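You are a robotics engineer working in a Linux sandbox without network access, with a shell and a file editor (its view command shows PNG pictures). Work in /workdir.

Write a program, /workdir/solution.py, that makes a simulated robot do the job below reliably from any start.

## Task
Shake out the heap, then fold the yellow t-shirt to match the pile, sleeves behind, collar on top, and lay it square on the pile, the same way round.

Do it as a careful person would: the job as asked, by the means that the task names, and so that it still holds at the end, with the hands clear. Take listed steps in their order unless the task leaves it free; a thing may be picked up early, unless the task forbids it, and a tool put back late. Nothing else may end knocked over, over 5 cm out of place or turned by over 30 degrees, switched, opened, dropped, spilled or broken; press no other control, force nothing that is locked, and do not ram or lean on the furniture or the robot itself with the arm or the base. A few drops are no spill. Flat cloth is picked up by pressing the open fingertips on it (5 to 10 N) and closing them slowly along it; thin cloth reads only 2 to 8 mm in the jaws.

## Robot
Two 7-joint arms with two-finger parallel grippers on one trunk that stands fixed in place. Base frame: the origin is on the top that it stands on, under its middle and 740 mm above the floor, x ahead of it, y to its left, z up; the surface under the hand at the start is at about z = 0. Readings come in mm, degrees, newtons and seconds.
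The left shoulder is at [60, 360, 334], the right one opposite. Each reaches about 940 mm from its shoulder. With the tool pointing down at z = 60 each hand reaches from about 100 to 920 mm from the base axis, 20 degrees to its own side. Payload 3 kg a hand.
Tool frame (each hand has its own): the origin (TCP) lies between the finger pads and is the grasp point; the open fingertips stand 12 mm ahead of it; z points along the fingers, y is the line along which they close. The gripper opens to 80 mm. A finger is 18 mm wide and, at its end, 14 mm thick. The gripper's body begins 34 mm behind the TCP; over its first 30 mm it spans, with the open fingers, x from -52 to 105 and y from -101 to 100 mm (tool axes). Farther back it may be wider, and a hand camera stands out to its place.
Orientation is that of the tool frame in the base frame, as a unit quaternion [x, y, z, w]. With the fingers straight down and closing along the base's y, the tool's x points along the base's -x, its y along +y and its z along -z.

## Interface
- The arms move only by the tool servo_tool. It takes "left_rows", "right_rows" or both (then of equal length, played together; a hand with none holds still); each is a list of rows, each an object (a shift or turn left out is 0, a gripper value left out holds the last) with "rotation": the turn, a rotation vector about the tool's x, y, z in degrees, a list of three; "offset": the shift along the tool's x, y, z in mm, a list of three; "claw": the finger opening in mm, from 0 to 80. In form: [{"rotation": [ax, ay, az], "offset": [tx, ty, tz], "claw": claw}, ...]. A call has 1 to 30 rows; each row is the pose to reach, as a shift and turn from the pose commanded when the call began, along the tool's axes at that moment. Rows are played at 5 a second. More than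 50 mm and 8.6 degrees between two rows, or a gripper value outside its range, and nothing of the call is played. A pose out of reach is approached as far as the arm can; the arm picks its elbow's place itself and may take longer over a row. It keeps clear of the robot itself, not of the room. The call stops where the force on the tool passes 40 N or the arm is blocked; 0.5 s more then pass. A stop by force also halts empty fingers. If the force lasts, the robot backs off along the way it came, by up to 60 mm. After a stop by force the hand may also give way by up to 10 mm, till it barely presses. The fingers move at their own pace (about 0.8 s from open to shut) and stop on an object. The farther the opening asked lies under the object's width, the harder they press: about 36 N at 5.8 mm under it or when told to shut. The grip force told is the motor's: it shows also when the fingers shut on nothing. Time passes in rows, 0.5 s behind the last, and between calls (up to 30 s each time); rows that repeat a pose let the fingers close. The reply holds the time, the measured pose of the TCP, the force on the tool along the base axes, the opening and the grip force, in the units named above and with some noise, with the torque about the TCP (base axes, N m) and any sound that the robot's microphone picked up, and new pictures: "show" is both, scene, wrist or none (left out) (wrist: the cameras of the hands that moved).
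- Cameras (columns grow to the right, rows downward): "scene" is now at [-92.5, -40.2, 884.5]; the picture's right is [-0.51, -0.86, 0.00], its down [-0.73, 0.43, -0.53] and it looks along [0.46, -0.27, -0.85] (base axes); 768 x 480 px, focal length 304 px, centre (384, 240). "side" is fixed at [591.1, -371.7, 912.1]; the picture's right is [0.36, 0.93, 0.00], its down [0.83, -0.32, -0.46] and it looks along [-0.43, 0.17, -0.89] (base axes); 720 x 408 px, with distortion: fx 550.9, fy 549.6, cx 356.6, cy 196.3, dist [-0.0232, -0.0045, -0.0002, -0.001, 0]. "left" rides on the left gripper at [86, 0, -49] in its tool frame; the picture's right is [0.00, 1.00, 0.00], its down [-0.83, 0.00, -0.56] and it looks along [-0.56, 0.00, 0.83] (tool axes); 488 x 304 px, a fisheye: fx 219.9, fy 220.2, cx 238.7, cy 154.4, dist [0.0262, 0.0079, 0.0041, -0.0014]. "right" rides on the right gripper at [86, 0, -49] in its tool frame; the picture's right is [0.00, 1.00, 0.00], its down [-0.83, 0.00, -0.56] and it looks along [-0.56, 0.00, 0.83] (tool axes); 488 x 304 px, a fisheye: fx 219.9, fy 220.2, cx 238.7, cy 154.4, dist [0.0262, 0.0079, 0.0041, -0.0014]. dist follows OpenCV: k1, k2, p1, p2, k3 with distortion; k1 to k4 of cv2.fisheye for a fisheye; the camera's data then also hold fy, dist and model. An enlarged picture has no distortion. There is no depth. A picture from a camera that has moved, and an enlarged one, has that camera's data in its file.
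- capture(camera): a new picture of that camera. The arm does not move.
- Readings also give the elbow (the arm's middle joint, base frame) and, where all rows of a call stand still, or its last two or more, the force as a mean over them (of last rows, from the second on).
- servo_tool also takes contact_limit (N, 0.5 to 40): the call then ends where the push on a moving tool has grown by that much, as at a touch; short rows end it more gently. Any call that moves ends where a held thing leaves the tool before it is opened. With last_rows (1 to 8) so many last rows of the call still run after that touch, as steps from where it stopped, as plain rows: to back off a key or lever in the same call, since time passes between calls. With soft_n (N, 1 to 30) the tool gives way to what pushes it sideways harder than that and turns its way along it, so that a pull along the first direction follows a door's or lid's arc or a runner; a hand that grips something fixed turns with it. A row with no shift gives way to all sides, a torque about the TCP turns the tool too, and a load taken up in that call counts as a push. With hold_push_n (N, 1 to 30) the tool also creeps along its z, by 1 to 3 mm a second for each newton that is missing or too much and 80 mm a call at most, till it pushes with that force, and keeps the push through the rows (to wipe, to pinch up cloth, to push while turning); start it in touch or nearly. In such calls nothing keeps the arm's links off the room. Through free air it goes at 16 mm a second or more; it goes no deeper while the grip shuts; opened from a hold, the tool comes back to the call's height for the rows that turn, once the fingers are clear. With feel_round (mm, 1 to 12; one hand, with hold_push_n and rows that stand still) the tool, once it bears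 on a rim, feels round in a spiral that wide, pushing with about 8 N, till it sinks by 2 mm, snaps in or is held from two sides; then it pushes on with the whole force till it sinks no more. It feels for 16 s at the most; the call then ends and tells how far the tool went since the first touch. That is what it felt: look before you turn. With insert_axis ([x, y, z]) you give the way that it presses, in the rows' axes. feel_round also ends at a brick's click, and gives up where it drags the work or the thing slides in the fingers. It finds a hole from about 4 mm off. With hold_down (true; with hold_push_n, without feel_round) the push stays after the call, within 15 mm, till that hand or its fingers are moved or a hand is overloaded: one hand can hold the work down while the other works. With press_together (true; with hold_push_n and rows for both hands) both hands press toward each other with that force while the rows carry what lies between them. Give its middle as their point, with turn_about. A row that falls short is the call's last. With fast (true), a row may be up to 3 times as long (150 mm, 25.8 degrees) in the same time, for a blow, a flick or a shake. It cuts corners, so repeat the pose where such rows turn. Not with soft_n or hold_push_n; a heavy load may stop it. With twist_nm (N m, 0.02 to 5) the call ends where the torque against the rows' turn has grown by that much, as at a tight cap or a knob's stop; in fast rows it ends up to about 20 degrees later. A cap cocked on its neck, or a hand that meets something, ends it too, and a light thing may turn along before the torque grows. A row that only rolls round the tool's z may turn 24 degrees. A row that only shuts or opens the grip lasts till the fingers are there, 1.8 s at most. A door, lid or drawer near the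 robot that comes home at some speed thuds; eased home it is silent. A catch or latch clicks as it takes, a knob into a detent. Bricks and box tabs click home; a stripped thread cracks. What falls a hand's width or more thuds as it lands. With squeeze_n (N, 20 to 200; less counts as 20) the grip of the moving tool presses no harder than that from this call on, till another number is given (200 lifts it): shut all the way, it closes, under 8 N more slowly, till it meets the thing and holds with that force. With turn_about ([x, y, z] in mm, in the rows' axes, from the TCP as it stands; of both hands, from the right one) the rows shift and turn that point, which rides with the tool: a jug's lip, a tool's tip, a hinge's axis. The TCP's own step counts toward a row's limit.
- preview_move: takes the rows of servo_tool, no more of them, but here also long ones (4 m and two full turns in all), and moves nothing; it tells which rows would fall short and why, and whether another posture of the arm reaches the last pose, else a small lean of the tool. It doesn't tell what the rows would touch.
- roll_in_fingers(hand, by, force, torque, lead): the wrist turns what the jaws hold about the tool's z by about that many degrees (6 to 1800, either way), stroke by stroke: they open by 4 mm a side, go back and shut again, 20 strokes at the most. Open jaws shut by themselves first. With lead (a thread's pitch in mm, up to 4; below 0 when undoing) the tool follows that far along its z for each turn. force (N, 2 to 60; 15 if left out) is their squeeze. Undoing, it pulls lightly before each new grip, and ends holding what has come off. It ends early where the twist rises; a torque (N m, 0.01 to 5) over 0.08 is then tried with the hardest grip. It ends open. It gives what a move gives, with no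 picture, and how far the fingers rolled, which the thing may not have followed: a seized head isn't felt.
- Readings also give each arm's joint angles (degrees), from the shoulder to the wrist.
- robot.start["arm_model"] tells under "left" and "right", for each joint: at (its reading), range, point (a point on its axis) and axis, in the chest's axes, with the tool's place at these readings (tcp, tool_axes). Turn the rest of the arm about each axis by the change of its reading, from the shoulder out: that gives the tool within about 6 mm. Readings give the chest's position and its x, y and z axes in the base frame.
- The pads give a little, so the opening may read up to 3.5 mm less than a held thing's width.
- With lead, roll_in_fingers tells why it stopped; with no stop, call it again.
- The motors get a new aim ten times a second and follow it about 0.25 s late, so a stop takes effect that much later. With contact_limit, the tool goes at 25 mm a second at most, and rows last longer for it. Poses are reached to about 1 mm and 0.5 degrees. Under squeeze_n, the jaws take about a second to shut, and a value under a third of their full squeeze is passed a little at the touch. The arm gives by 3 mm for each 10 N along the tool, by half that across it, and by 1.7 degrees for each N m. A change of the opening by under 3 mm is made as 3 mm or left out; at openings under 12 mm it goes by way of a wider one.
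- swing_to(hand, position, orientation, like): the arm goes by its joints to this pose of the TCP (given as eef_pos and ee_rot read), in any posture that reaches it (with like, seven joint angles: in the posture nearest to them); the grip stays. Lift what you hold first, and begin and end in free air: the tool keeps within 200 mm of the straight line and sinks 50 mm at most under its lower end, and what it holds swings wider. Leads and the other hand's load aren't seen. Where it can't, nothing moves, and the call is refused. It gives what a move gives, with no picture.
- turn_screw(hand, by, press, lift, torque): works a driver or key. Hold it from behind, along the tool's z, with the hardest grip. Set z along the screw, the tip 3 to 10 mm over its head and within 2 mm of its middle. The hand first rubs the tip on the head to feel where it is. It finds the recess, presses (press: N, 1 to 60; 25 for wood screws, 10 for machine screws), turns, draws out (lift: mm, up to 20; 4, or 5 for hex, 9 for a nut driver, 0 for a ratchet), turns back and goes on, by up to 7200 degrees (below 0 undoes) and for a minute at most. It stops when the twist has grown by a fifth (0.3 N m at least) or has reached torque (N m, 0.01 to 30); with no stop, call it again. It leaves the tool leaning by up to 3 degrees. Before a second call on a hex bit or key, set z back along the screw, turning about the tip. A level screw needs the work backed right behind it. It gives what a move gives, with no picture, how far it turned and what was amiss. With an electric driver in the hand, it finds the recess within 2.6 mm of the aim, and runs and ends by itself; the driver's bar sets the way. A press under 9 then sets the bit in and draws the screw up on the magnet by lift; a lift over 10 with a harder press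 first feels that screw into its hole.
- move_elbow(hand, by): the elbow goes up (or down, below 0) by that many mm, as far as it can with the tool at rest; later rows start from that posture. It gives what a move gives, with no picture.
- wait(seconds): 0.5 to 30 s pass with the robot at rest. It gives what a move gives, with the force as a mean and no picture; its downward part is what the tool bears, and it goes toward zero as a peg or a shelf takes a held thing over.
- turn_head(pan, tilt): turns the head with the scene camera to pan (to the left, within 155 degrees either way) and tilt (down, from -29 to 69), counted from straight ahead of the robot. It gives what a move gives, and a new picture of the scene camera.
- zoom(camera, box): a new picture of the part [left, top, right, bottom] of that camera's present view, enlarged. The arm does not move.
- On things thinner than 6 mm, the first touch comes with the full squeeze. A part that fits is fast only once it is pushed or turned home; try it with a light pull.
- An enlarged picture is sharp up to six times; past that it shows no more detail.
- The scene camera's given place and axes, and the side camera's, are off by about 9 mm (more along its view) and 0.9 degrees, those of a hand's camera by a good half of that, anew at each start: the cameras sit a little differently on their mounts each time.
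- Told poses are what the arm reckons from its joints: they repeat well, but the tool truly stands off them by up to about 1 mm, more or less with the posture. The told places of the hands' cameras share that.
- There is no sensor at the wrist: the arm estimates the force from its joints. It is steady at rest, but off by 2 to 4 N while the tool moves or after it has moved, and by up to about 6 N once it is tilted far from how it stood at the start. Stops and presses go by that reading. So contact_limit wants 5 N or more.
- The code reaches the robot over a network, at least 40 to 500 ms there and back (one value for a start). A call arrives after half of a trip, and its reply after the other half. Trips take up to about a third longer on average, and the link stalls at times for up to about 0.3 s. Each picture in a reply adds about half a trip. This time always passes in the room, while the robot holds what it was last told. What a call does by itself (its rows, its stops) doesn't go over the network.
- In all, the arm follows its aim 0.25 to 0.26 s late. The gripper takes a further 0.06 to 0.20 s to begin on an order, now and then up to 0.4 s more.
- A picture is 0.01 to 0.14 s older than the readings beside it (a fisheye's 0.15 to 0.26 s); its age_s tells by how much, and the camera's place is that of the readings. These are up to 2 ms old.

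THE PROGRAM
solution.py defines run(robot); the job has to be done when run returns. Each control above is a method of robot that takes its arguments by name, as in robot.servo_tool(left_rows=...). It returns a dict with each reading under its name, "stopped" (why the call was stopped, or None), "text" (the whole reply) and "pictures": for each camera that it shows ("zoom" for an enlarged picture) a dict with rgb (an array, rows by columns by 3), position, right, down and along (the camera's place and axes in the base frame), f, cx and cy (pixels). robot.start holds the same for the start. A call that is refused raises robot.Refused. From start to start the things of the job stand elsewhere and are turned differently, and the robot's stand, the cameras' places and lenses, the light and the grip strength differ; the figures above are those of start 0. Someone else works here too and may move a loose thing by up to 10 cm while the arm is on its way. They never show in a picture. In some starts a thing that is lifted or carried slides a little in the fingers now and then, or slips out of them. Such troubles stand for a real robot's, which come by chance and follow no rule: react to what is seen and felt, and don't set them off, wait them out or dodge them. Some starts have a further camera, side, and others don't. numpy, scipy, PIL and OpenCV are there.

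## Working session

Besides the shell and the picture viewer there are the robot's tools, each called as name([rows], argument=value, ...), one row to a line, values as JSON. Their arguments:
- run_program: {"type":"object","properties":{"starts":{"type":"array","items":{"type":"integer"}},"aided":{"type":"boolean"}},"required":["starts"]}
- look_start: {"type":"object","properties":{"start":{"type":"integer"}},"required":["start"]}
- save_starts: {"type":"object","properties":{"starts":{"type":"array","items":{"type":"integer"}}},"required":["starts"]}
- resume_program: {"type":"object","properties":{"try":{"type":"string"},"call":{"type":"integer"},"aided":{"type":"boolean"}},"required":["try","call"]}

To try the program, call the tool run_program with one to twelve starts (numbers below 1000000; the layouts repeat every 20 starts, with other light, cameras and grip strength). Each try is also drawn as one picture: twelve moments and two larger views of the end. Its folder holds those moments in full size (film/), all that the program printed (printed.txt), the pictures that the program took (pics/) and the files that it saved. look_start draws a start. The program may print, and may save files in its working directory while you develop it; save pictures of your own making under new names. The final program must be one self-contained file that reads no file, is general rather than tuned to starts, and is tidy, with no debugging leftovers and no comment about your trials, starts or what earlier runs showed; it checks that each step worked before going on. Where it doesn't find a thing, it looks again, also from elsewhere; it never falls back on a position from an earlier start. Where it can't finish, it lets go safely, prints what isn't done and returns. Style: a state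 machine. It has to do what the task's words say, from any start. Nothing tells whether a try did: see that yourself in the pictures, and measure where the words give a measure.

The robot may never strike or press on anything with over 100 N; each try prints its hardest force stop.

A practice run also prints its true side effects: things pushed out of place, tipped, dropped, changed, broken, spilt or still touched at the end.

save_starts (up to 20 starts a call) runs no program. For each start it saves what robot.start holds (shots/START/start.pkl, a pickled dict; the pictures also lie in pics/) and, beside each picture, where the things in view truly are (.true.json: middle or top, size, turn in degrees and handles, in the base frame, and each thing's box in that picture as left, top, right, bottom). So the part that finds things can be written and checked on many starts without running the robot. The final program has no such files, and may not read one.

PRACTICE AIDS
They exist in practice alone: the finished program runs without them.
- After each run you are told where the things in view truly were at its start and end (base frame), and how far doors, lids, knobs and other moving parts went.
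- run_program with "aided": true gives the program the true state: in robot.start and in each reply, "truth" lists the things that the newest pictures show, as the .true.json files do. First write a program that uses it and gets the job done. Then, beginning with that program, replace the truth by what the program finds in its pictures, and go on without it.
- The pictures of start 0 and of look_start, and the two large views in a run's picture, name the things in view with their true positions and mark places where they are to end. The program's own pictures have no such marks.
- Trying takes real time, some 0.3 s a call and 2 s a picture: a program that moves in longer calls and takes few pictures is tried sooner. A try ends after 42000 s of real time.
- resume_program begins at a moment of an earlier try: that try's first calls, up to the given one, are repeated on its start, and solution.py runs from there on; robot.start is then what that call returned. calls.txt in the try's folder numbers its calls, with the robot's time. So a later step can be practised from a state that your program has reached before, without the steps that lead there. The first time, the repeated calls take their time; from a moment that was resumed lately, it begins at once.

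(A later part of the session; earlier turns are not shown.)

View /tmp/a.png

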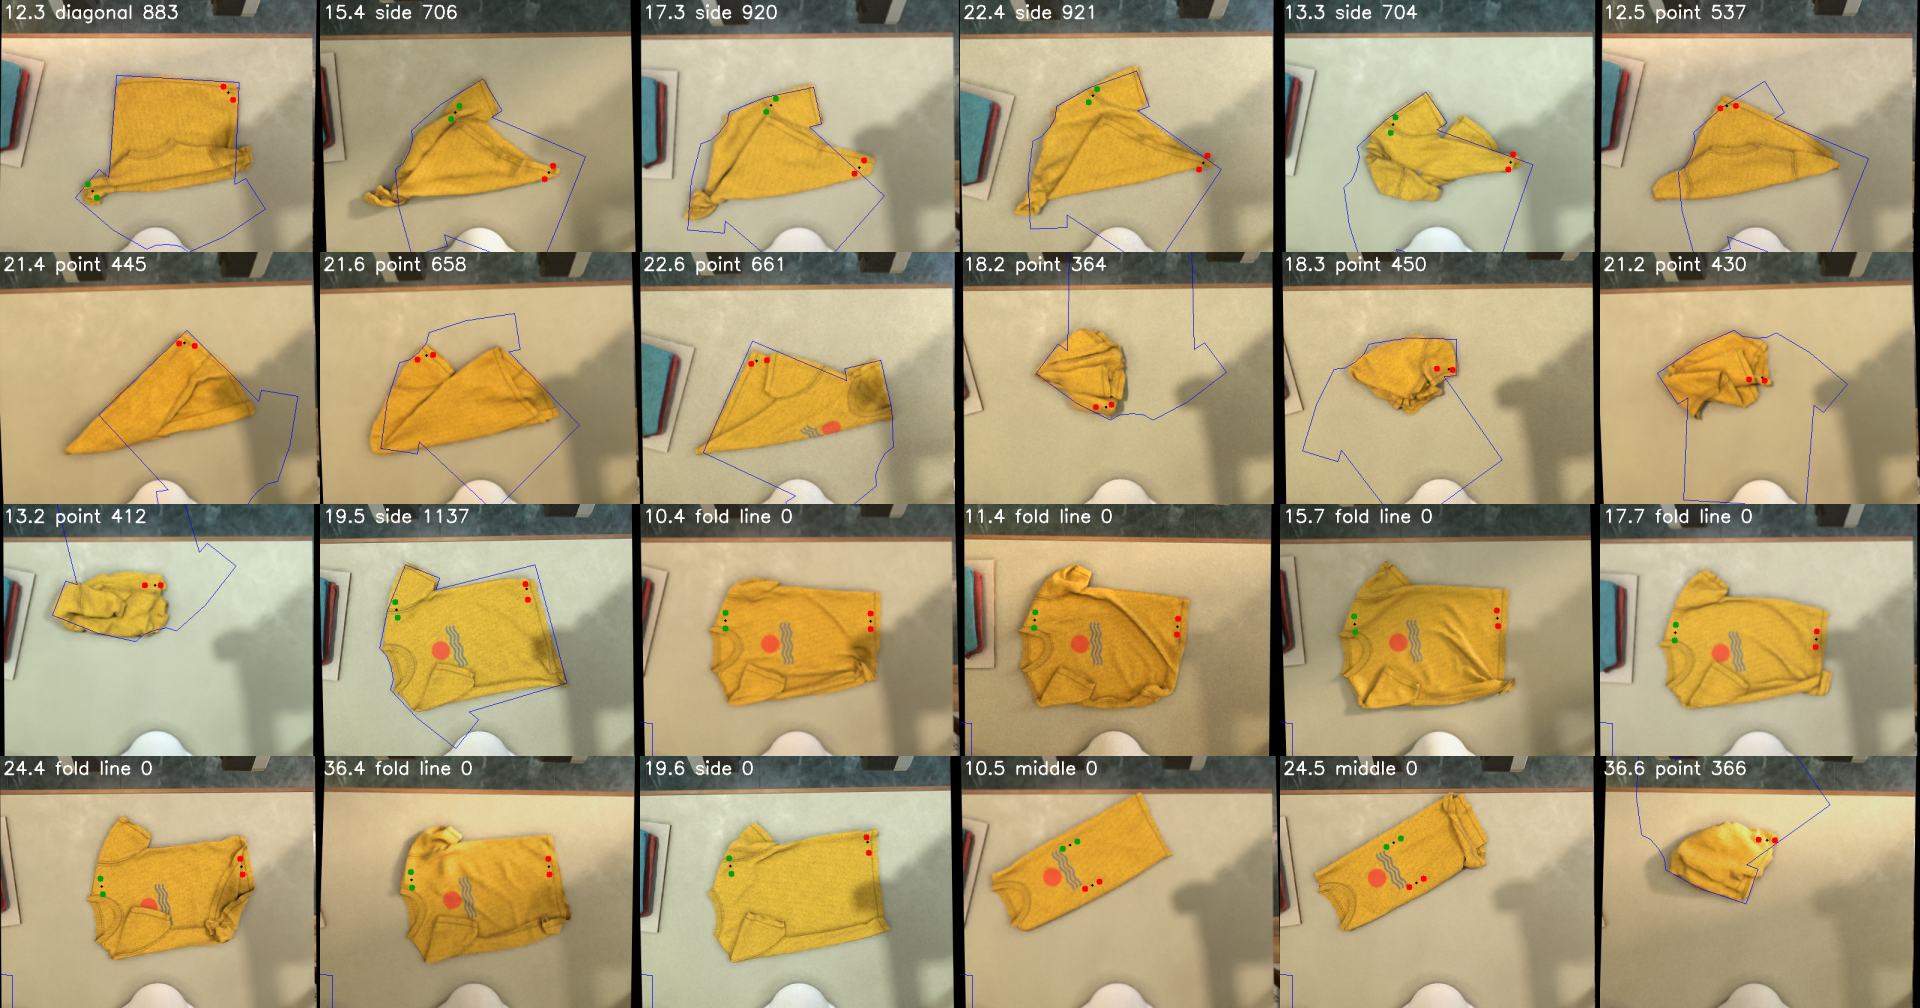

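```bash
cd /workdir; ls; wc -l dev/main.py; sed -n 1,330p dev/main.py
```

```text
dev
pics
runs
shots
solution.py
start0
1014 dev/main.py
"""Shake out a heaped t-shirt, fold it like those on the pile and lay it on them.

The shirt is opened by pinching, lifting, shaking and dragging it over the table. After each
such move its outline is matched with a pattern, which tells where to take hold next. Once it
lies flat and front up, both sides are folded behind it in one move, and the strip that results
is laid on the pile doubled over, collar on top.

Lengths are in mm and angles in degrees, in the base frame unless noted.
"""
import itertools
import math
import json, time  # DEV

import cv2
import numpy as np
from scipy.ndimage import gaussian_filter1d, maximum_filter1d
from scipy.optimize import least_squares
from scipy.spatial import cKDTree
from scipy.spatial.transform import Rotation

HANDS = ("left", "right")
BASE = {"left": np.array([60.0, 360.0]), "right": np.array([60.0, -360.0])}
REACH = (215, 778)              # distances from an arm's base at which it can pinch
WRIST = 207                     # from the TCP back to the wrist
LENS = np.array([86, 0, -49])   # the hand camera in the tool frame
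LENS_TILT = 34                  # lean of the tool that points its camera straight down
TABLE_X, TABLE_Y = (130, 595), (-735, 580)
OVER_WORK = (446, -370, 649)    # the place of the right hand's camera for a look at the shirt
HOVER, SWING_ROOM = 130, 330    # how high over the table and how far apart the hands swing
PINCH_PUSH, HELD_WIDTH = 9, 0.8
MIDDLE_SPAN = 116               # between the hands on the strip
TOE = 6
APART = (13, -2)                # how the wrists lean along the line of two hands that are close together

# One half of the flat shirt as (across, along), from the middle of the hem to that of the neck.
PATTERN = np.array([[0, 0], [153, 0], [158, 255], [183, 238], [238, 312], [139, 386], [53, 430],
                    [30, 417], [0, 414]], float)
HEM, FLANK, UNDERARM, CUFF, SLEEVE, SHOULDER, NECK = range(7)   # the edges between these points
EDGE_WEIGHT = np.array([1, 0.7, 2.5, 1.5, 1.2, 1.2, 1.5, 1.5])
HEM_CORNER, SLEEVE_TIP, LENGTH = PATTERN[1], PATTERN[4], PATTERN[6, 1]
MARGIN = 22                     # how far inside an edge the cloth is pinched

FOLD_LINE = 0.44                # the side folds are made at this part of the pile's width from the middle
OPENING = {"fold line": 40, "middle": 64}       # of the fingers for a hold, where more than one layer counts
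LAID_ANGLE = {"side": 3, "ends": -38, "diagonal": -38}      # of the pattern, as a move mostly leaves it
MAX_MOVES = 30
PATIENCE = {"point": MAX_MOVES, "side": 3}      # how often in a row a hold may be used, if more than once
LOG, LIMIT = None, 72  # DEV
def say(*a): print(*a, file=LOG, flush=True)  # DEV
def ri(v): return [int(round(x)) for x in v]  # DEV


class Trouble(Exception):
    """A step did not go as it should."""


# ------------------------------------------------------------------------------------ geometry

def direction(angle):
    return np.array([math.cos(math.radians(angle)), math.sin(math.radians(angle))])


def bearing(vector):
    return math.degrees(math.atan2(vector[1], vector[0]))


def wrap(angle, middle=0):
    return (angle - middle + 180) % 360 - 180 + middle


def turn_matrix(angle):
    return np.column_stack([direction(angle), direction(angle + 90)])


def distance(a, b):
    return float(np.linalg.norm(np.subtract(a, b)))


def leaning(lean):
    """The turn that moves the wrist of a hand that points down towards the vector lean, by its length."""
    return Rotation.from_rotvec([-lean[1], lean[0], 0], degrees=True)


def pointing_down(yaw, lean=(0, 0)):
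    return leaning(lean) * Rotation.from_euler("z", yaw, degrees=True) * Rotation.from_quat([0, 1, 0, 0])


def easing(hand, wrist, height):
    """The shift of a wrist that keeps its arm from folding up too tightly or stretching out too far."""
    outward = np.subtract(wrist, BASE[hand])
    radius = np.linalg.norm(outward)
    nearest = np.interp(height, [20, 200], [305, 345])
    farthest = 88 + math.sqrt(690 ** 2 - (height - 127) ** 2)
    return (np.clip(radius, nearest, farthest) - radius) * outward / radius


def easing_lean(hand, place, height):
    shift = easing(hand, place, height)
    lean = math.degrees(math.asin(min(1, np.linalg.norm(shift) / WRIST)))
    return min(lean, np.interp(height, [20, 100], [15, 35])) * direction(bearing(shift))


def pose_easing(hand, position, rotation):
    wrist = position - rotation.apply([0, 0, WRIST])
    return easing(hand, wrist[:2], wrist[2] - WRIST)


def raised(poses, height):
    """The poses lifted together and, once clear of the cloth, shifted to ease the arms."""
    shift = sum(pose_easing(hand, position + [0, 0, height], rotation)
                for hand, (position, rotation) in poses.items()) * np.interp(height, [35, 100], [0, 1])
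    return {hand: (position + [*shift, height], rotation) for hand, (position, rotation) in poses.items()}


def pose(hand, place, height, yaw, lean=None):
    lean = easing_lean(hand, place, height) if lean is None else lean
    return np.array([*place, height], float), pointing_down(yaw, lean)


def pair(middle, height, span, heading):
    """Poses of both hands on a line; heading points from the right hand to the left."""
    half = direction(heading) * span / 2
    return {"left": pose("left", middle + half, height, heading - 180),
            "right": pose("right", middle - half, height, heading)}


def close_pair(middle, height, span, heading, ahead=0, toe=0):
    """As pair, for hands so close that they lean apart; together they lean across their line by ahead."""
    along, pitch = direction(heading), leaning(ahead * direction(heading - 90))
    return {hand: (np.array([*(middle + side * span / 2 * along), height]),
                   pitch * pointing_down(yaw, (apart + side * toe) * along))
            for hand, side, yaw, apart in zip(HANDS, (1, -1), (heading - 180, heading), APART)}


def lean_ahead(middle, height, span, heading, toe=0):
    """The lean of a close pair, 30 degrees or as near as may be, that strains neither arm."""
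    def strain(ahead):
        poses = close_pair(middle, height, span, heading, ahead, toe)
        return sum(np.linalg.norm(pose_easing(hand, *poses[hand])) for hand in HANDS) + 0.3 * abs(ahead - 30)
    return min(range(10, 47, 2), key=strain)


def can_pinch(hand, place):
    return (REACH[0] < distance(place, BASE[hand]) < REACH[1]
            and TABLE_X[0] < place[0] < TABLE_X[1] and TABLE_Y[0] < place[1] < TABLE_Y[1])


def can_hold(left, right):
    return (can_pinch("left", left) and can_pinch("right", right) and distance(left, right) > 230
            and distance(left, BASE["right"]) > 225 and 15 < wrap(bearing(left - right), 90) < 155)


# ---------------------------------------------------------------------------------------- arms

class Arms:
    """Moves the hands to poses in the base frame and keeps the newest readings."""

    def __init__(self, robot):
        self.robot = robot
        self.readings = robot.start
        self.shut = set()
        self.t0 = time.time()  # DEV

    def report(self, tag):  # DEV
        s = self.readings  # DEV
        say("  %-9s r%d s%.0f" % (tag, time.time() - self.t0, s["time_s"]), " ".join("%s%s w%.1f f%s q%s el%s" % (h[0], ri(s[h + "_eef_pos"]), s[h + "_grip_width"], ri(s[h + "_ft_force"]), ri(s[h + "_joint angles"][:3]), ri(s[h + "_elbow"])) for h in HANDS).replace(", ", ","), (s.get("stopped") or "")[:80])  # DEV

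    def snap(self, tag):  # DEV
        rgb = self.robot.capture(camera="right")["pictures"]["right"]["rgb"]  # DEV
        cv2.imwrite(f"snap_{self.readings['time_s']:05.1f}_{tag}.jpg", rgb[::-1, 391:87:-1, ::-1])  # DEV

    def call(self, name, **arguments):
        try:
            reply = getattr(self.robot, name)(**arguments)
        except self.robot.Refused as refusal:
            raise Trouble(f"{name} was refused: {refusal}") from refusal
        if "left_eef_pos" in reply:
            self.readings = reply
            self.report(name)  # DEV
        return reply

    def pose(self, hand):
        return (np.array(self.readings[hand + "_eef_pos"], float),
                Rotation.from_quat(self.readings[hand + "_ee_rot"]))

    def holding(self):
        return {hand for hand in self.shut if self.readings[hand + "_grip_width"] > HELD_WIDTH}

    def check_hold(self):
        if self.holding() != self.shut:
            raise Trouble("the cloth is not in the fingers")

    def play(self, steps, claws=None, may_stop=False, **options):
        """Plays steps (each a pose per hand) as rows, with the given finger opening per row."""
        for first in range(0, len(steps), 30):
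            rows = {}
            for hand in steps[0]:
                origin, frame = self.pose(hand)
                rows[hand + "_rows"] = [
                    {"offset": frame.inv().apply(step[hand][0] - origin).tolist(),
                     "rotation": (frame.inv() * step[hand][1]).as_rotvec(degrees=True).tolist(),
                     **({"claw": float(claws[i])} if claws else {})}
                    for i, step in enumerate(steps[first:first + 30], first)]
            stopped = self.call("servo_tool", **rows, **options)["stopped"]
            if stopped and may_stop:
                return
            if stopped:
                raise Trouble(stopped)

    def move(self, *waypoints, stride=46, claw=None, **options):
        """Goes through the waypoints in straight lines and checks that the hands arrive."""
        steps, last = [], {hand: self.pose(hand) for hand in waypoints[0]}
        for goal in waypoints:
            shift = {hand: goal[hand][0] - last[hand][0] for hand in goal}
            turn = {hand: (goal[hand][1] * last[hand][1].inv()).as_rotvec(degrees=True) for hand in goal}
            count = max(1, *(math.ceil(max(np.linalg.norm(shift[hand]) / stride,
                                           np.linalg.norm(turn[hand]) / 7.5)) for hand in goal))
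            steps += [{hand: (last[hand][0] + shift[hand] * part,
                              Rotation.from_rotvec(turn[hand] * part, degrees=True) * last[hand][1])
                       for hand in goal} for part in np.arange(1, count + 1) / count]
            last = goal
        self.play(steps, None if claw is None else [claw] * len(steps), **options)
        if not options.get("may_stop") and any(distance(self.pose(hand)[0], last[hand][0]) > 12 for hand in last):
            say("   TEXT", self.readings["text"][:100], self.readings["text"][-200:])  # DEV
            raise Trouble("a hand fell short of its goal")

    def swing(self, hand, goal):
        """Goes to the pose by the joints, ending with the elbow up."""
        position, rotation = goal
        side = -1 if hand == "left" else 1
        azimuth = bearing((position - rotation.apply([0, 0, WRIST]))[:2] - BASE[hand])
        roll = wrap(side * (azimuth - bearing(rotation.apply([0, 1, 0])) + 90), -45)
        posture = [side * azimuth, 0.0, 0.0, 120.0, 0.0, 60.0, float(np.clip(roll, -205, 115))]
        for _ in range(3):
            try:
                reply = self.call("swing_to", hand=hand, position=position.tolist(),
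                                  orientation=rotation.as_quat().tolist(), like=posture)
            except Trouble:     # no way was found and nothing moved
                say("   no way")  # DEV
                continue
            if reply["stopped"] or distance(self.pose(hand)[0], position) > 12:
                raise Trouble(reply["stopped"] or "a hand fell short of its goal")
            return
        self.move({hand: goal})

    def shifted(self, hands, shift):
        return {hand: (self.pose(hand)[0] + shift, self.pose(hand)[1]) for hand in hands}

    def pinch(self, grips, opening):
        """Presses the open fingertips on the cloth at these poses and shuts them along it."""
        hover = raised(grips, HOVER)
        room = max(0, SWING_ROOM - distance(grips["left"][0], grips["right"][0])) if "left" in grips else 0
        self.swing("right", (hover["right"][0] + [0.2 * room, -room, 0], hover["right"][1]))
        if "left" in grips:
            self.swing("left", hover["left"])
        self.move(hover, *(raised(grips, height) for height in (60, 33, 21)), claw=opening)
        self.shut = set(grips)
        self.play([self.shifted(grips, 0)] * 5, [opening] * 4 + [0], hold_push_n=PINCH_PUSH, may_stop=True)
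        if self.readings["stopped"]:    # the cloth has bunched under a fingertip
            self.play([self.shifted(grips, [0, 0, 2])], [0])
        self.check_hold()

    def pull_taut(self, middle, height, heading, longest, slack):
        """Moves the hands apart until the cloth resists; returns their distance less the slack."""
        self.move(pair(middle, height, longest, heading), stride=10, contact_limit=5, may_stop=True)
        self.check_hold()
        span = distance(self.pose("left")[0], self.pose("right")[0]) - slack
        self.move(pair(middle, height, span, heading))
        return span

    def shake(self):
        jerks = [(55, 0, 45)] * 2 + [(-55, 0, -35)] * 2
        self.play([self.shifted(self.shut, shift) for shift in jerks * 2 + [0] * 3], fast=True)
        self.check_hold()

    def release(self, hands, opening=45, slant=(0, 0)):
        """Opens the fingers and draws them up out of the cloth, at first on this slant."""
        self.shut -= set(hands)
        steps = [raised(self.shifted(hands, [*np.multiply(slant, min(height, 35)), 0]), height)
                 for height in (0, 12, 35, 60, 85, 105)]
        self.play(steps, [opening] * len(steps))

    def left_swivel(self):
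        """How far the left upper arm is twisted, which takes its elbow out towards the wall."""
        return abs(self.readings["left_joint angles"][2])

    def park_left(self):
        """Takes the left hand out of the way, to where its upper arm stands upright and can untwist."""
        parked = pose("left", (590, 300), 300, -90)
        if self.left_swivel() > 60:
            self.move({"left": parked})
            self.call("move_elbow", hand="left", by=150)
        if self.left_swivel() > 60 or distance(self.pose("left")[0], parked[0]) > 12:
            self.swing("left", parked)

    def photograph(self, lens, yaw=0, tilt=0):
        """A picture from the right hand's camera, brought to the place lens."""
        rotation = pointing_down(yaw, direction(yaw) * (LENS_TILT + tilt))
        self.swing("right", (np.array(lens, float) - rotation.apply(LENS), rotation))
        self.call("wait", seconds=0.5)
        return self.call("zoom", camera="right", box=[130, 30, 350, 230])["pictures"]["zoom"]


# -------------------------------------------------------------------------------------- vision

class Camera:
    """A picture from the hand camera, corrected for the error of its mount (shift and turn)."""

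    def __init__(self, picture, error):
        axes = np.array([picture["right"], picture["down"], picture["along"]], float)
        self.rgb = picture["rgb"]
        self.position = np.array(picture["position"]) + error[:3] @ axes
        self.axes = Rotation.from_rotvec(error[3:], degrees=True).as_matrix() @ axes
        self.focal = picture["f"]
        self.centre = np.array([picture["cx"], picture["cy"]]) - 0.5

    def rays(self, pixels):
        rays = np.column_stack([(pixels - self.centre) / self.focal, np.ones(len(pixels))]) @ self.axes
        return rays / np.linalg.norm(rays, axis=1, keepdims=True)

    def pixels(self, points):
        local = (points - self.position) @ self.axes.T
        return (local[..., :2] / local[..., 2:] * self.focal + self.centre).astype(np.float32)


def mount_error(pictures):
    """The error of the camera's mount at which the rays to features seen in two pictures meet."""
    sift, features, matches = cv2.SIFT_create(600, contrastThreshold=0.02), [], []
    for picture in pictures:
        grey = cv2.createCLAHE(3, (4, 4)).apply(cv2.cvtColor(picture["rgb"], cv2.COLOR_RGB2GRAY))
```

```bash
cd /workdir; sed -n 330,700p dev/main.py
```

```text
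        grey = cv2.createCLAHE(3, (4, 4)).apply(cv2.cvtColor(picture["rgb"], cv2.COLOR_RGB2GRAY))
        points, marks = sift.detectAndCompute(grey[:int(0.92 * len(grey))], None)   # above the fingers
        features.append((np.array([point.pt for point in points]), marks))
    for i, (here, these) in enumerate(features):
        for j, (there, those) in enumerate(features[:i]):
            if min(len(here), len(there)) > 1:
                good = [a for a, b in cv2.BFMatcher().knnMatch(these, those, k=2) if a.distance < 0.75 * b.distance]
                matches.append((i, j, here[[a.queryIdx for a in good]], there[[a.trainIdx for a in good]]))

    def residuals(error, tolerance):
        cameras = [Camera(picture, error) for picture in pictures]
        terms = [error / [8, 8, 12, 1, 1, 1]]
        for i, j, here, there in matches:
            a, b, base = cameras[i].rays(here), cameras[j].rays(there), cameras[j].position - cameras[i].position
            gap = np.cross(a, b) @ base * cameras[i].focal / np.sqrt(
                (np.cross(a, base) ** 2).sum(1) + (np.cross(b, base) ** 2).sum(1))
            terms.append(np.sign(gap) * tolerance * np.sqrt(np.log1p((gap / tolerance) ** 2)))
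        return np.concatenate(terms)

    error = np.zeros(6)
    for tolerance in (4, 1, 0.5):
        error = least_squares(residuals, error, args=(tolerance,)).x
    return error


class TopView:
    """A picture redrawn as a map of the plane at some height."""
    CELL = 1.5

    def __init__(self, camera, height):
        self.origin = np.array([700, camera.position[1] + 400])
        self.rgb = self.resample(camera, height)
        self.colour = cv2.GaussianBlur(self.rgb, (0, 0), 1.0).astype(np.float32) + 4
        x, y = np.moveaxis(self.places, -1, 0)
        self.on_table = (x > TABLE_X[0]) & (x < TABLE_X[1]) & (y > TABLE_Y[0]) & (y < TABLE_Y[1]) & self.rgb.any(2)

    def resample(self, camera, height):
        self.places = self.origin - self.CELL * np.moveaxis(np.mgrid[:420, :534], 0, -1)
        pixels = camera.pixels(np.dstack([self.places, np.full(self.places.shape[:2], height)]))
        return cv2.remap(camera.rgb, pixels, None, cv2.INTER_LINEAR)

    def yellow(self):
        red, green, blue = np.moveaxis(self.colour, -1, 0)
        mask = ((blue < 0.52 * green) & (green > 0.52 * red) & (green < red) & (red > 35)).astype(np.uint8)
        broad = cv2.morphologyEx(mask, cv2.MORPH_OPEN, np.ones((13, 1)))   # not the table's narrow trim
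        mask = np.where(self.places[..., 0] > TABLE_X[1] - 10, broad, mask)
        return mask * (self.places[..., 1] > TABLE_Y[0])

    def shirt(self):
        return Outline.largest(self, self.yellow())

    def top_of_pile(self):
        """The largest patch of one colour that is neither the table nor the shirt."""
        tint = np.log(self.colour[..., [0, 2]] / self.colour[..., 1:2])
        free = self.on_table & (cv2.dilate(self.yellow(), np.ones((7, 7))) == 0)
        from_table = np.linalg.norm(tint - np.median(tint[free], 0), axis=2)
        patch = Outline.largest(self, free & (from_table > 0.35))
        if patch is None:
            return None
        from_own = np.linalg.norm(tint - np.median(tint[patch.mask], 0), axis=2)
        return Outline.largest(self, free & (from_own < from_table))


class Outline:
    """A patch in a top view, with its edge as evenly spaced points, counterclockwise, and outward normals."""
    STEP = 3

    @classmethod
    def largest(cls, view, mask):
        mask = cv2.morphologyEx(mask.astype(np.uint8), cv2.MORPH_OPEN, np.ones((3, 3)))
        mask = cv2.morphologyEx(mask, cv2.MORPH_CLOSE, np.ones((3, 3)))
        contour = max(cv2.findContours(mask, cv2.RETR_EXTERNAL, cv2.CHAIN_APPROX_NONE)[0],
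                      key=cv2.contourArea, default=None)
        if contour is None or cv2.contourArea(contour) * view.CELL ** 2 < 6000:
            return None
        return cls(view, contour, mask)

    def __init__(self, view, contour, coloured):
        self.view = view
        self.mask = cv2.drawContours(np.zeros_like(coloured), [contour], 0, 1, -1) > 0
        self.points = view.places[self.mask]
        self.area = len(self.points) * view.CELL ** 2
        self.print_points = view.places[self.mask & (coloured == 0)]
        edge = gaussian_filter1d(view.places[contour[:, 0, 1], contour[:, 0, 0]], 2, axis=0, mode="wrap")
        if cv2.contourArea(edge.astype(np.float32), True) < 0:
            edge = edge[::-1]
        edge = np.vstack([edge, edge[0]])
        walked = np.append(0, np.cumsum(np.linalg.norm(np.diff(edge, axis=0), axis=1)))
        self.edge = np.column_stack([np.interp(np.arange(0, walked[-1], self.STEP), walked, axis) for axis in edge.T])
        tangent = np.roll(self.edge, -2, 0) - np.roll(self.edge, 2, 0)
        self.normals = tangent[:, ::-1] * [1, -1] / (np.linalg.norm(tangent, axis=1, keepdims=True) + 1e-9)

    def corners(self, inset):
        """The pointed places of the edge, sharpest first: (tip, place to pinch, bluntness)."""
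        radius, found = 40, []
        near = cKDTree(self.points).query_ball_point(self.edge, radius)
        bluntness = np.array([len(inside) for inside in near]) * self.view.CELL ** 2 / (math.pi * radius ** 2)
        for i in np.argsort(bluntness):
            tip = self.edge[i]
            if bluntness[i] < 0.45 and all(distance(tip, other[0]) > 45 for other in found):
                inward = bearing(self.points[near[i]].mean(0) - tip)
                found.append((tip, tip + inset * direction(inward), bluntness[i]))
        return found

    def foothold(self, place, yaw, opening):
        """The place nearest to this one at which both open fingertips stand well on the cloth."""
        near = self.points[np.linalg.norm(self.points - place, axis=1) < 28]
        cloth, edge = cKDTree(self.points), cKDTree(self.edge)
        for shift in (-1, 0, 1):
            tips = near + shift * (opening / 2 + 7) * direction(yaw + 90)
            near = near[(cloth.query(tips)[0] < self.view.CELL) & (edge.query(tips)[0] > 7)]
        return min(near, key=lambda point: distance(point, place), default=place)

    def walk(self, index, length):
        """The point of the edge so far counterclockwise from the one with this index."""
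        return self.edge[(index + round(length / self.STEP)) % len(self.edge)]

    def bend(self, index, reach):
        """How far the edge turns here, seen over the length reach either way; convex is positive."""
        here = self.walk(index, 0)
        return wrap(bearing(self.walk(index, reach) - here) - bearing(here - self.walk(index, -reach)))

    def inside(self, index, length):
        """A place to pinch beside the edge, so far from this index; None where the edge is not straight."""
        chord = self.walk(index, length + 18) - self.walk(index, length - 18)
        if np.linalg.norm(chord) < 33:
            return None
        return self.walk(index, length) + MARGIN * direction(bearing(chord) + 90)

    def neckline(self, facing):
        """The indices of the two horns between which the neckline opens towards the bearing facing."""
        bends = np.array([self.bend(index, 12) for index in range(len(self.edge))])
        horns = np.nonzero((bends > 22) & (bends == maximum_filter1d(bends, 9, mode="wrap")))[0]
        outermost, found = (self.edge @ direction(facing)).max(), []
        for first, second in itertools.permutations(horns, 2):
            chord = self.edge[second] - self.edge[first]
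            between = np.roll(self.edge, -first, 0)[:(second - first) % len(self.edge) + 1]
            depth = (between - between[0]) @ direction(bearing(chord) + 90)
            if (82 < np.linalg.norm(chord) < 122 and len(between) * self.STEP < 140
                    and abs(wrap(bearing(chord) - 90 - facing)) < 45 and 3.5 < depth[len(depth) // 2] < 36
                    and depth.min() > -4.5 and (between @ direction(facing)).max() > outermost - 45):
                found.append((bends[first] + bends[second], first, second))
        return max(found)[1:] if found else None

    def square_corner(self, facing):
        """The index of the corner that stands out most towards the bearing facing, if it is about square."""
        outermost = int((self.edge @ direction(facing)).argmax())
        index = max(range(outermost - 5, outermost + 6), key=lambda near: self.bend(near, 21))
        return index if 55 < self.bend(index, 21) < 125 else None

    def cut_off(self):
        """Whether the patch reaches the side of the picture."""
        unseen = ~self.view.rgb.any(2)
        unseen[:, [0, -1]] = True
        return (unseen & (cv2.dilate(self.mask.astype(np.uint8), np.ones((7, 7))) > 0)).any()

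    def showing_print(self):
        return len(self.print_points) * self.view.CELL ** 2 > 300


class Match:
    """The place of the pattern that agrees best with an outline, and which of its edges agree."""

    def __init__(self, outline, expected_angle=None):
        points, normals, labels = [], [], []
        for side in (1, -1):
            for edge, (a, b) in enumerate(zip(PATTERN, PATTERN[1:])):
                count = round(distance(a, b) / 5)
                points += [(a + (b - a) * (i + 0.5) / count) * [side, 1] for i in range(count)]
                normals += [direction(bearing(b - a) - 90) * [side, 1]] * count
                labels += [(side, edge)] * count
        self.points, self.normals = np.array(points), np.array(normals)
        self.sides, self.edges = np.array(labels).T
        self.weights = EDGE_WEIGHT[self.edges]
        self.outline, self.expected_angle = outline, expected_angle
        self.tree = cKDTree(np.column_stack([outline.edge, outline.normals * 16]))
        guesses = sorted((self.vote(angle) for angle in range(0, 360, 4)), key=lambda guess: -guess[0])
        self.score, self.angle, self.origin, self.agrees = max(
            (self.refine(angle, origin) for _, angle, origin in guesses[:40]), key=lambda fit: fit[0])

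    def vote(self, angle, cell=6, cells=200):
        turn, edge = turn_matrix(angle), self.outline.edge[::2]
        i, k = np.nonzero(self.outline.normals[::2] @ turn @ self.normals.T > 0.95)
        corner = edge.mean(0) - cell * cells / 2
        index = np.clip((edge[i] - self.points[k] @ turn.T - corner) // cell, 0, cells - 1).astype(int)
        votes = np.bincount(index @ [cells, 1], self.weights[k], cells ** 2).reshape(cells, cells)
        votes = cv2.GaussianBlur(votes, (0, 0), 1.2)
        best = np.unravel_index(votes.argmax(), votes.shape)
        return votes[best], angle, corner + (np.array(best) + 0.5) * cell

    def refine(self, angle, origin):
        for tolerance in (14, 12, 10, 9, 8, 8, 8):
            turn = turn_matrix(angle)
            points, normals = self.points @ turn.T + origin, self.normals @ turn.T
            gaps, nearest = self.tree.query(np.column_stack([points, normals * 16]))
            weights = self.weights * np.exp(-(gaps / tolerance) ** 2)
            middle = points.mean(0)
            levers = ((points - middle) * normals[:, ::-1]) @ [1, -1] * math.radians(1)
            slopes = np.column_stack([normals, levers])
            misses = ((self.outline.edge[nearest] - points) * normals).sum(1)
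            step = np.linalg.solve(slopes.T * weights @ slopes + np.diag([0.5, 0.5, 1.5]), slopes.T * weights @ misses)
            angle, origin = angle + step[2], turn_matrix(step[2]) @ (origin - middle) + middle + step[:2]
        agrees = np.exp(-(gaps / 12) ** 4)
        hem_clear = all(agrees[(self.edges == edge) & (self.sides == side)].mean() > least
                        for edge, least in ((HEM, 0.7), (FLANK, 0.3)) for side in (1, -1))
        as_expected = int(self.expected_angle is not None and abs(wrap(angle - self.expected_angle)) < 22)
        return 5 * agrees @ self.weights + 250 * (hem_clear + as_expected), angle, origin, agrees

    def place(self, point, side=1):
        return turn_matrix(self.angle) @ np.multiply(point, [side, 1]) + self.origin

    def local(self, place, side=1):
        return (place - self.origin) @ turn_matrix(self.angle) * [side, 1]

    def share(self, edge, side=1):
        """The part of this edge of the pattern that lies on the outline."""
        return self.agrees[(self.edges == edge) & (self.sides == side)].mean()

    def inside_edge(self, across, along):
        """A place to pinch where the outline crosses this line of the pattern near its hem or shoulder."""
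        edge = self.local(self.outline.edge)
        crossing = edge[(np.abs(edge[:, 0] - across) < 2.5) & (np.abs(edge[:, 1] - along) < 25), 1]
        if not len(crossing):
            return None
        return self.place([across, crossing.mean() + math.copysign(MARGIN, LENGTH / 2 - along)])

    def trusted(self):
        return self.score > 700


class Oblong:
    """The rectangle round a folded garment; heading points from its collar to its other end."""

    def __init__(self, outline):
        _, sides, angle = cv2.minAreaRect(outline.edge.astype(np.float32))
        self.heading = angle if sides[0] > sides[1] else angle + 90
        along = outline.points @ direction(self.heading)
        if (along < along.min() + 14).sum() > (along > along.max() - 14).sum():   # the collar end is notched
            self.heading += 180
        edge, normals = outline.edge @ turn_matrix(self.heading), outline.normals @ turn_matrix(self.heading)
        slopes = [np.polyfit(*edge[normals[:, 1] * side > 0.95].T, 1)[0] for side in (1, -1)]
        self.heading = wrap(self.heading + math.degrees(np.mean(slopes)))
        turn = turn_matrix(self.heading)
        self.local = outline.points @ turn
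        low, high = self.local.min(0), self.local.max(0)
        self.length, self.width = high - low + outline.view.CELL
        self.middle = turn @ (low + high) / 2
        self.local -= (low + high) / 2
        self.fill = outline.area / (self.length * self.width)

    def place(self, along, across=0):
        return self.middle + turn_matrix(self.heading) @ [along, across]

    def covers(self, places, margin):
        local = (places - self.middle) @ turn_matrix(self.heading)
        return (np.abs(local) < np.array([self.length, self.width]) / 2 + margin).all(-1)

    def flanks(self, from_collar):
        """Where the two long edges lie, so far from the collar end."""
        across = self.local[np.abs(self.local[:, 0] + self.length / 2 - from_collar) < 8, 1]
        return np.array([across.min(), across.max()]) if len(across) else np.zeros(2)


# ----------------------------------------------------------------------------------------- job

class Job:
    """The state machine: each state does one step and returns the next state."""

    def __init__(self, robot):
        self.arms = Arms(robot)
        self.error = np.zeros(6)    # of the hand camera's mount
        self.pile = None
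        self.pile_height = 0.0
        self.pile_edge = 0.0        # the least y of the pile
        self.border = 0.0           # the y at which the free part of the table ends
        self.outline = None         # of the shirt, as last seen
        self.hold = None            # the name of the hold that the next move takes
        self.grips = None           # its places: left and right, or right alone
        self.history = []           # the holds of the moves made so far
        self.misses = 0             # tries in a row that did not get through
        self.undone = "the shirt is not shaken out"
        self.looks = 0  # DEV
        self.variant = int(abs(robot.start.get("left_eef_pos", [0])[0]) * 10)  # DEV

    def run(self):
        state = self.survey
        while state is not None:
            say(state.__name__.upper())  # DEV
            try:
                state = state()
            except Trouble as trouble:
                print(f"{state.__name__}: {trouble}")
                say("TROUBLE", trouble)  # DEV
                self.misses += 1
                state = self.recover if self.misses < 8 else self.give_up
        if self.undone:
            print("Not done:", self.undone)

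    # ---- looking

    def view(self, lens, yaw, height):
        self.arms.park_left()
        view = TopView(Camera(self.arms.photograph(lens, yaw), self.error), height)
        self.keep(view)  # DEV
        return view

    def keep(self, view):  # DEV
        self.looks += 1  # DEV
        cv2.imwrite(f"top_{self.looks:02d}.png", view.rgb[:, :, ::-1])  # DEV
        truth = self.arms.readings.get("truth", [])  # DEV
        json.dump({"origin": view.origin.tolist(), "truth": truth, "time": self.arms.readings["time_s"]}, open(f"top_{self.looks:02d}.json", "w"))  # DEV
        say("look", self.looks, [([ri(c) for c in t["own_corners"]], ri(t["neck"]), t["lies_open"], t["top_z"]) for t in truth if "own_corners" in t])  # DEV

    def find_pile(self):
        """Measures the pile from two places; its top is at the height at which both views agree."""
        self.arms.park_left()
        for lens in ((410, 40, 560), (410, 200, 520), (410, -150, 620), OVER_WORK):
            outline = TopView(Camera(self.arms.photograph(lens, -90), self.error), self.pile_height).top_of_pile()
            if outline is not None:
                break
        else:
            raise Trouble("the pile is not to be seen")
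        x, y = outline.points.mean(0)
        cameras = [Camera(self.arms.photograph((x + shift, y - 40, 480), -90), self.error) for shift in (-60, 60)]
        for _ in range(2):
            outlines = [TopView(camera, self.pile_height).top_of_pile() for camera in cameras]
            if None in outlines:
                raise Trouble("the pile is not to be seen")
            offset = outlines[0].points[:, 0].mean() - outlines[1].points[:, 0].mean()
            apart = cameras[1].position[0] - cameras[0].position[0]
            self.pile_height += (cameras[0].position[2] - self.pile_height) * offset / (offset + apart)
        self.pile = Oblong(TopView(cameras[1], self.pile_height).top_of_pile())
        self.pile_edge = outlines[0].points[:, 1].min()
        self.border = float(np.clip(self.pile_edge, -130, -70))
        say("pile", self.pile.middle.round(1), "%.1f %.0f x %.0f h %.1f" % (self.pile.heading + 90, self.pile.length, self.pile.width, self.pile_height), self.border, [t for t in self.arms.readings.get("truth", []) if "teal" in t["name"]])  # DEV

    def find_shirt(self):
        """Looks over the free part of the table and, if the shirt is not all there, farther to the left."""
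        parts = []
        for lens, yaw in ((OVER_WORK, 0), ((410, -20, 620), -90), ((410, 200, 520), -90)):
            outline = self.view(lens, yaw, 5).shirt()
            if outline is not None and not (outline.cut_off() and outline.points[:, 1].mean() > lens[1]):
                return outline
            parts += [outline] if outline else []
        if not parts:
            raise Trouble("the shirt is not to be seen")
        return max(parts, key=lambda part: part.area)

    def survey(self):
        """Calibrates the hand camera and finds the pile."""
        self.arms.park_left()
        views = [(OVER_WORK, 0, 0), ((446, -370, 600), 90, 0), ((446, -370, 600), -90, 0),
                 ((560, -400, 450), 0, 21), ((330, -250, 480), 0, -18)]
        self.error = mount_error([self.arms.photograph(*view) for view in views])
        say("mount", self.error.round(2).tolist())  # DEV
        self.find_pile()
        global APART, MIDDLE_SPAN, TOE  # DEV
        if self.variant // 2 % 2: APART, MIDDLE_SPAN, TOE = (14, -3), 132, 3  # DEV
        say("variant", self.variant % 2, self.variant // 2 % 2)  # DEV
        return self.inspect

    def inspect(self):
        """Looks at the shirt and chooses the next move."""
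        if len(self.history) >= MAX_MOVES:
            return self.give_up
        self.outline = self.find_shirt()
        for self.hold, self.grips, state in self.options():
            patience = PATIENCE.get(self.hold, 1)
            if self.history[-patience:] != [self.hold] * patience:
                say("   ->", self.hold, [ri(g) for g in self.grips])  # DEV
                if time.time() - self.arms.t0 > 60 * (LIMIT + 12 * (state == self.fold_sides) + 30 * (state == self.lay_on_pile) + 15 * (self.history[-1:] == ['middle'])): return None  # DEV
```

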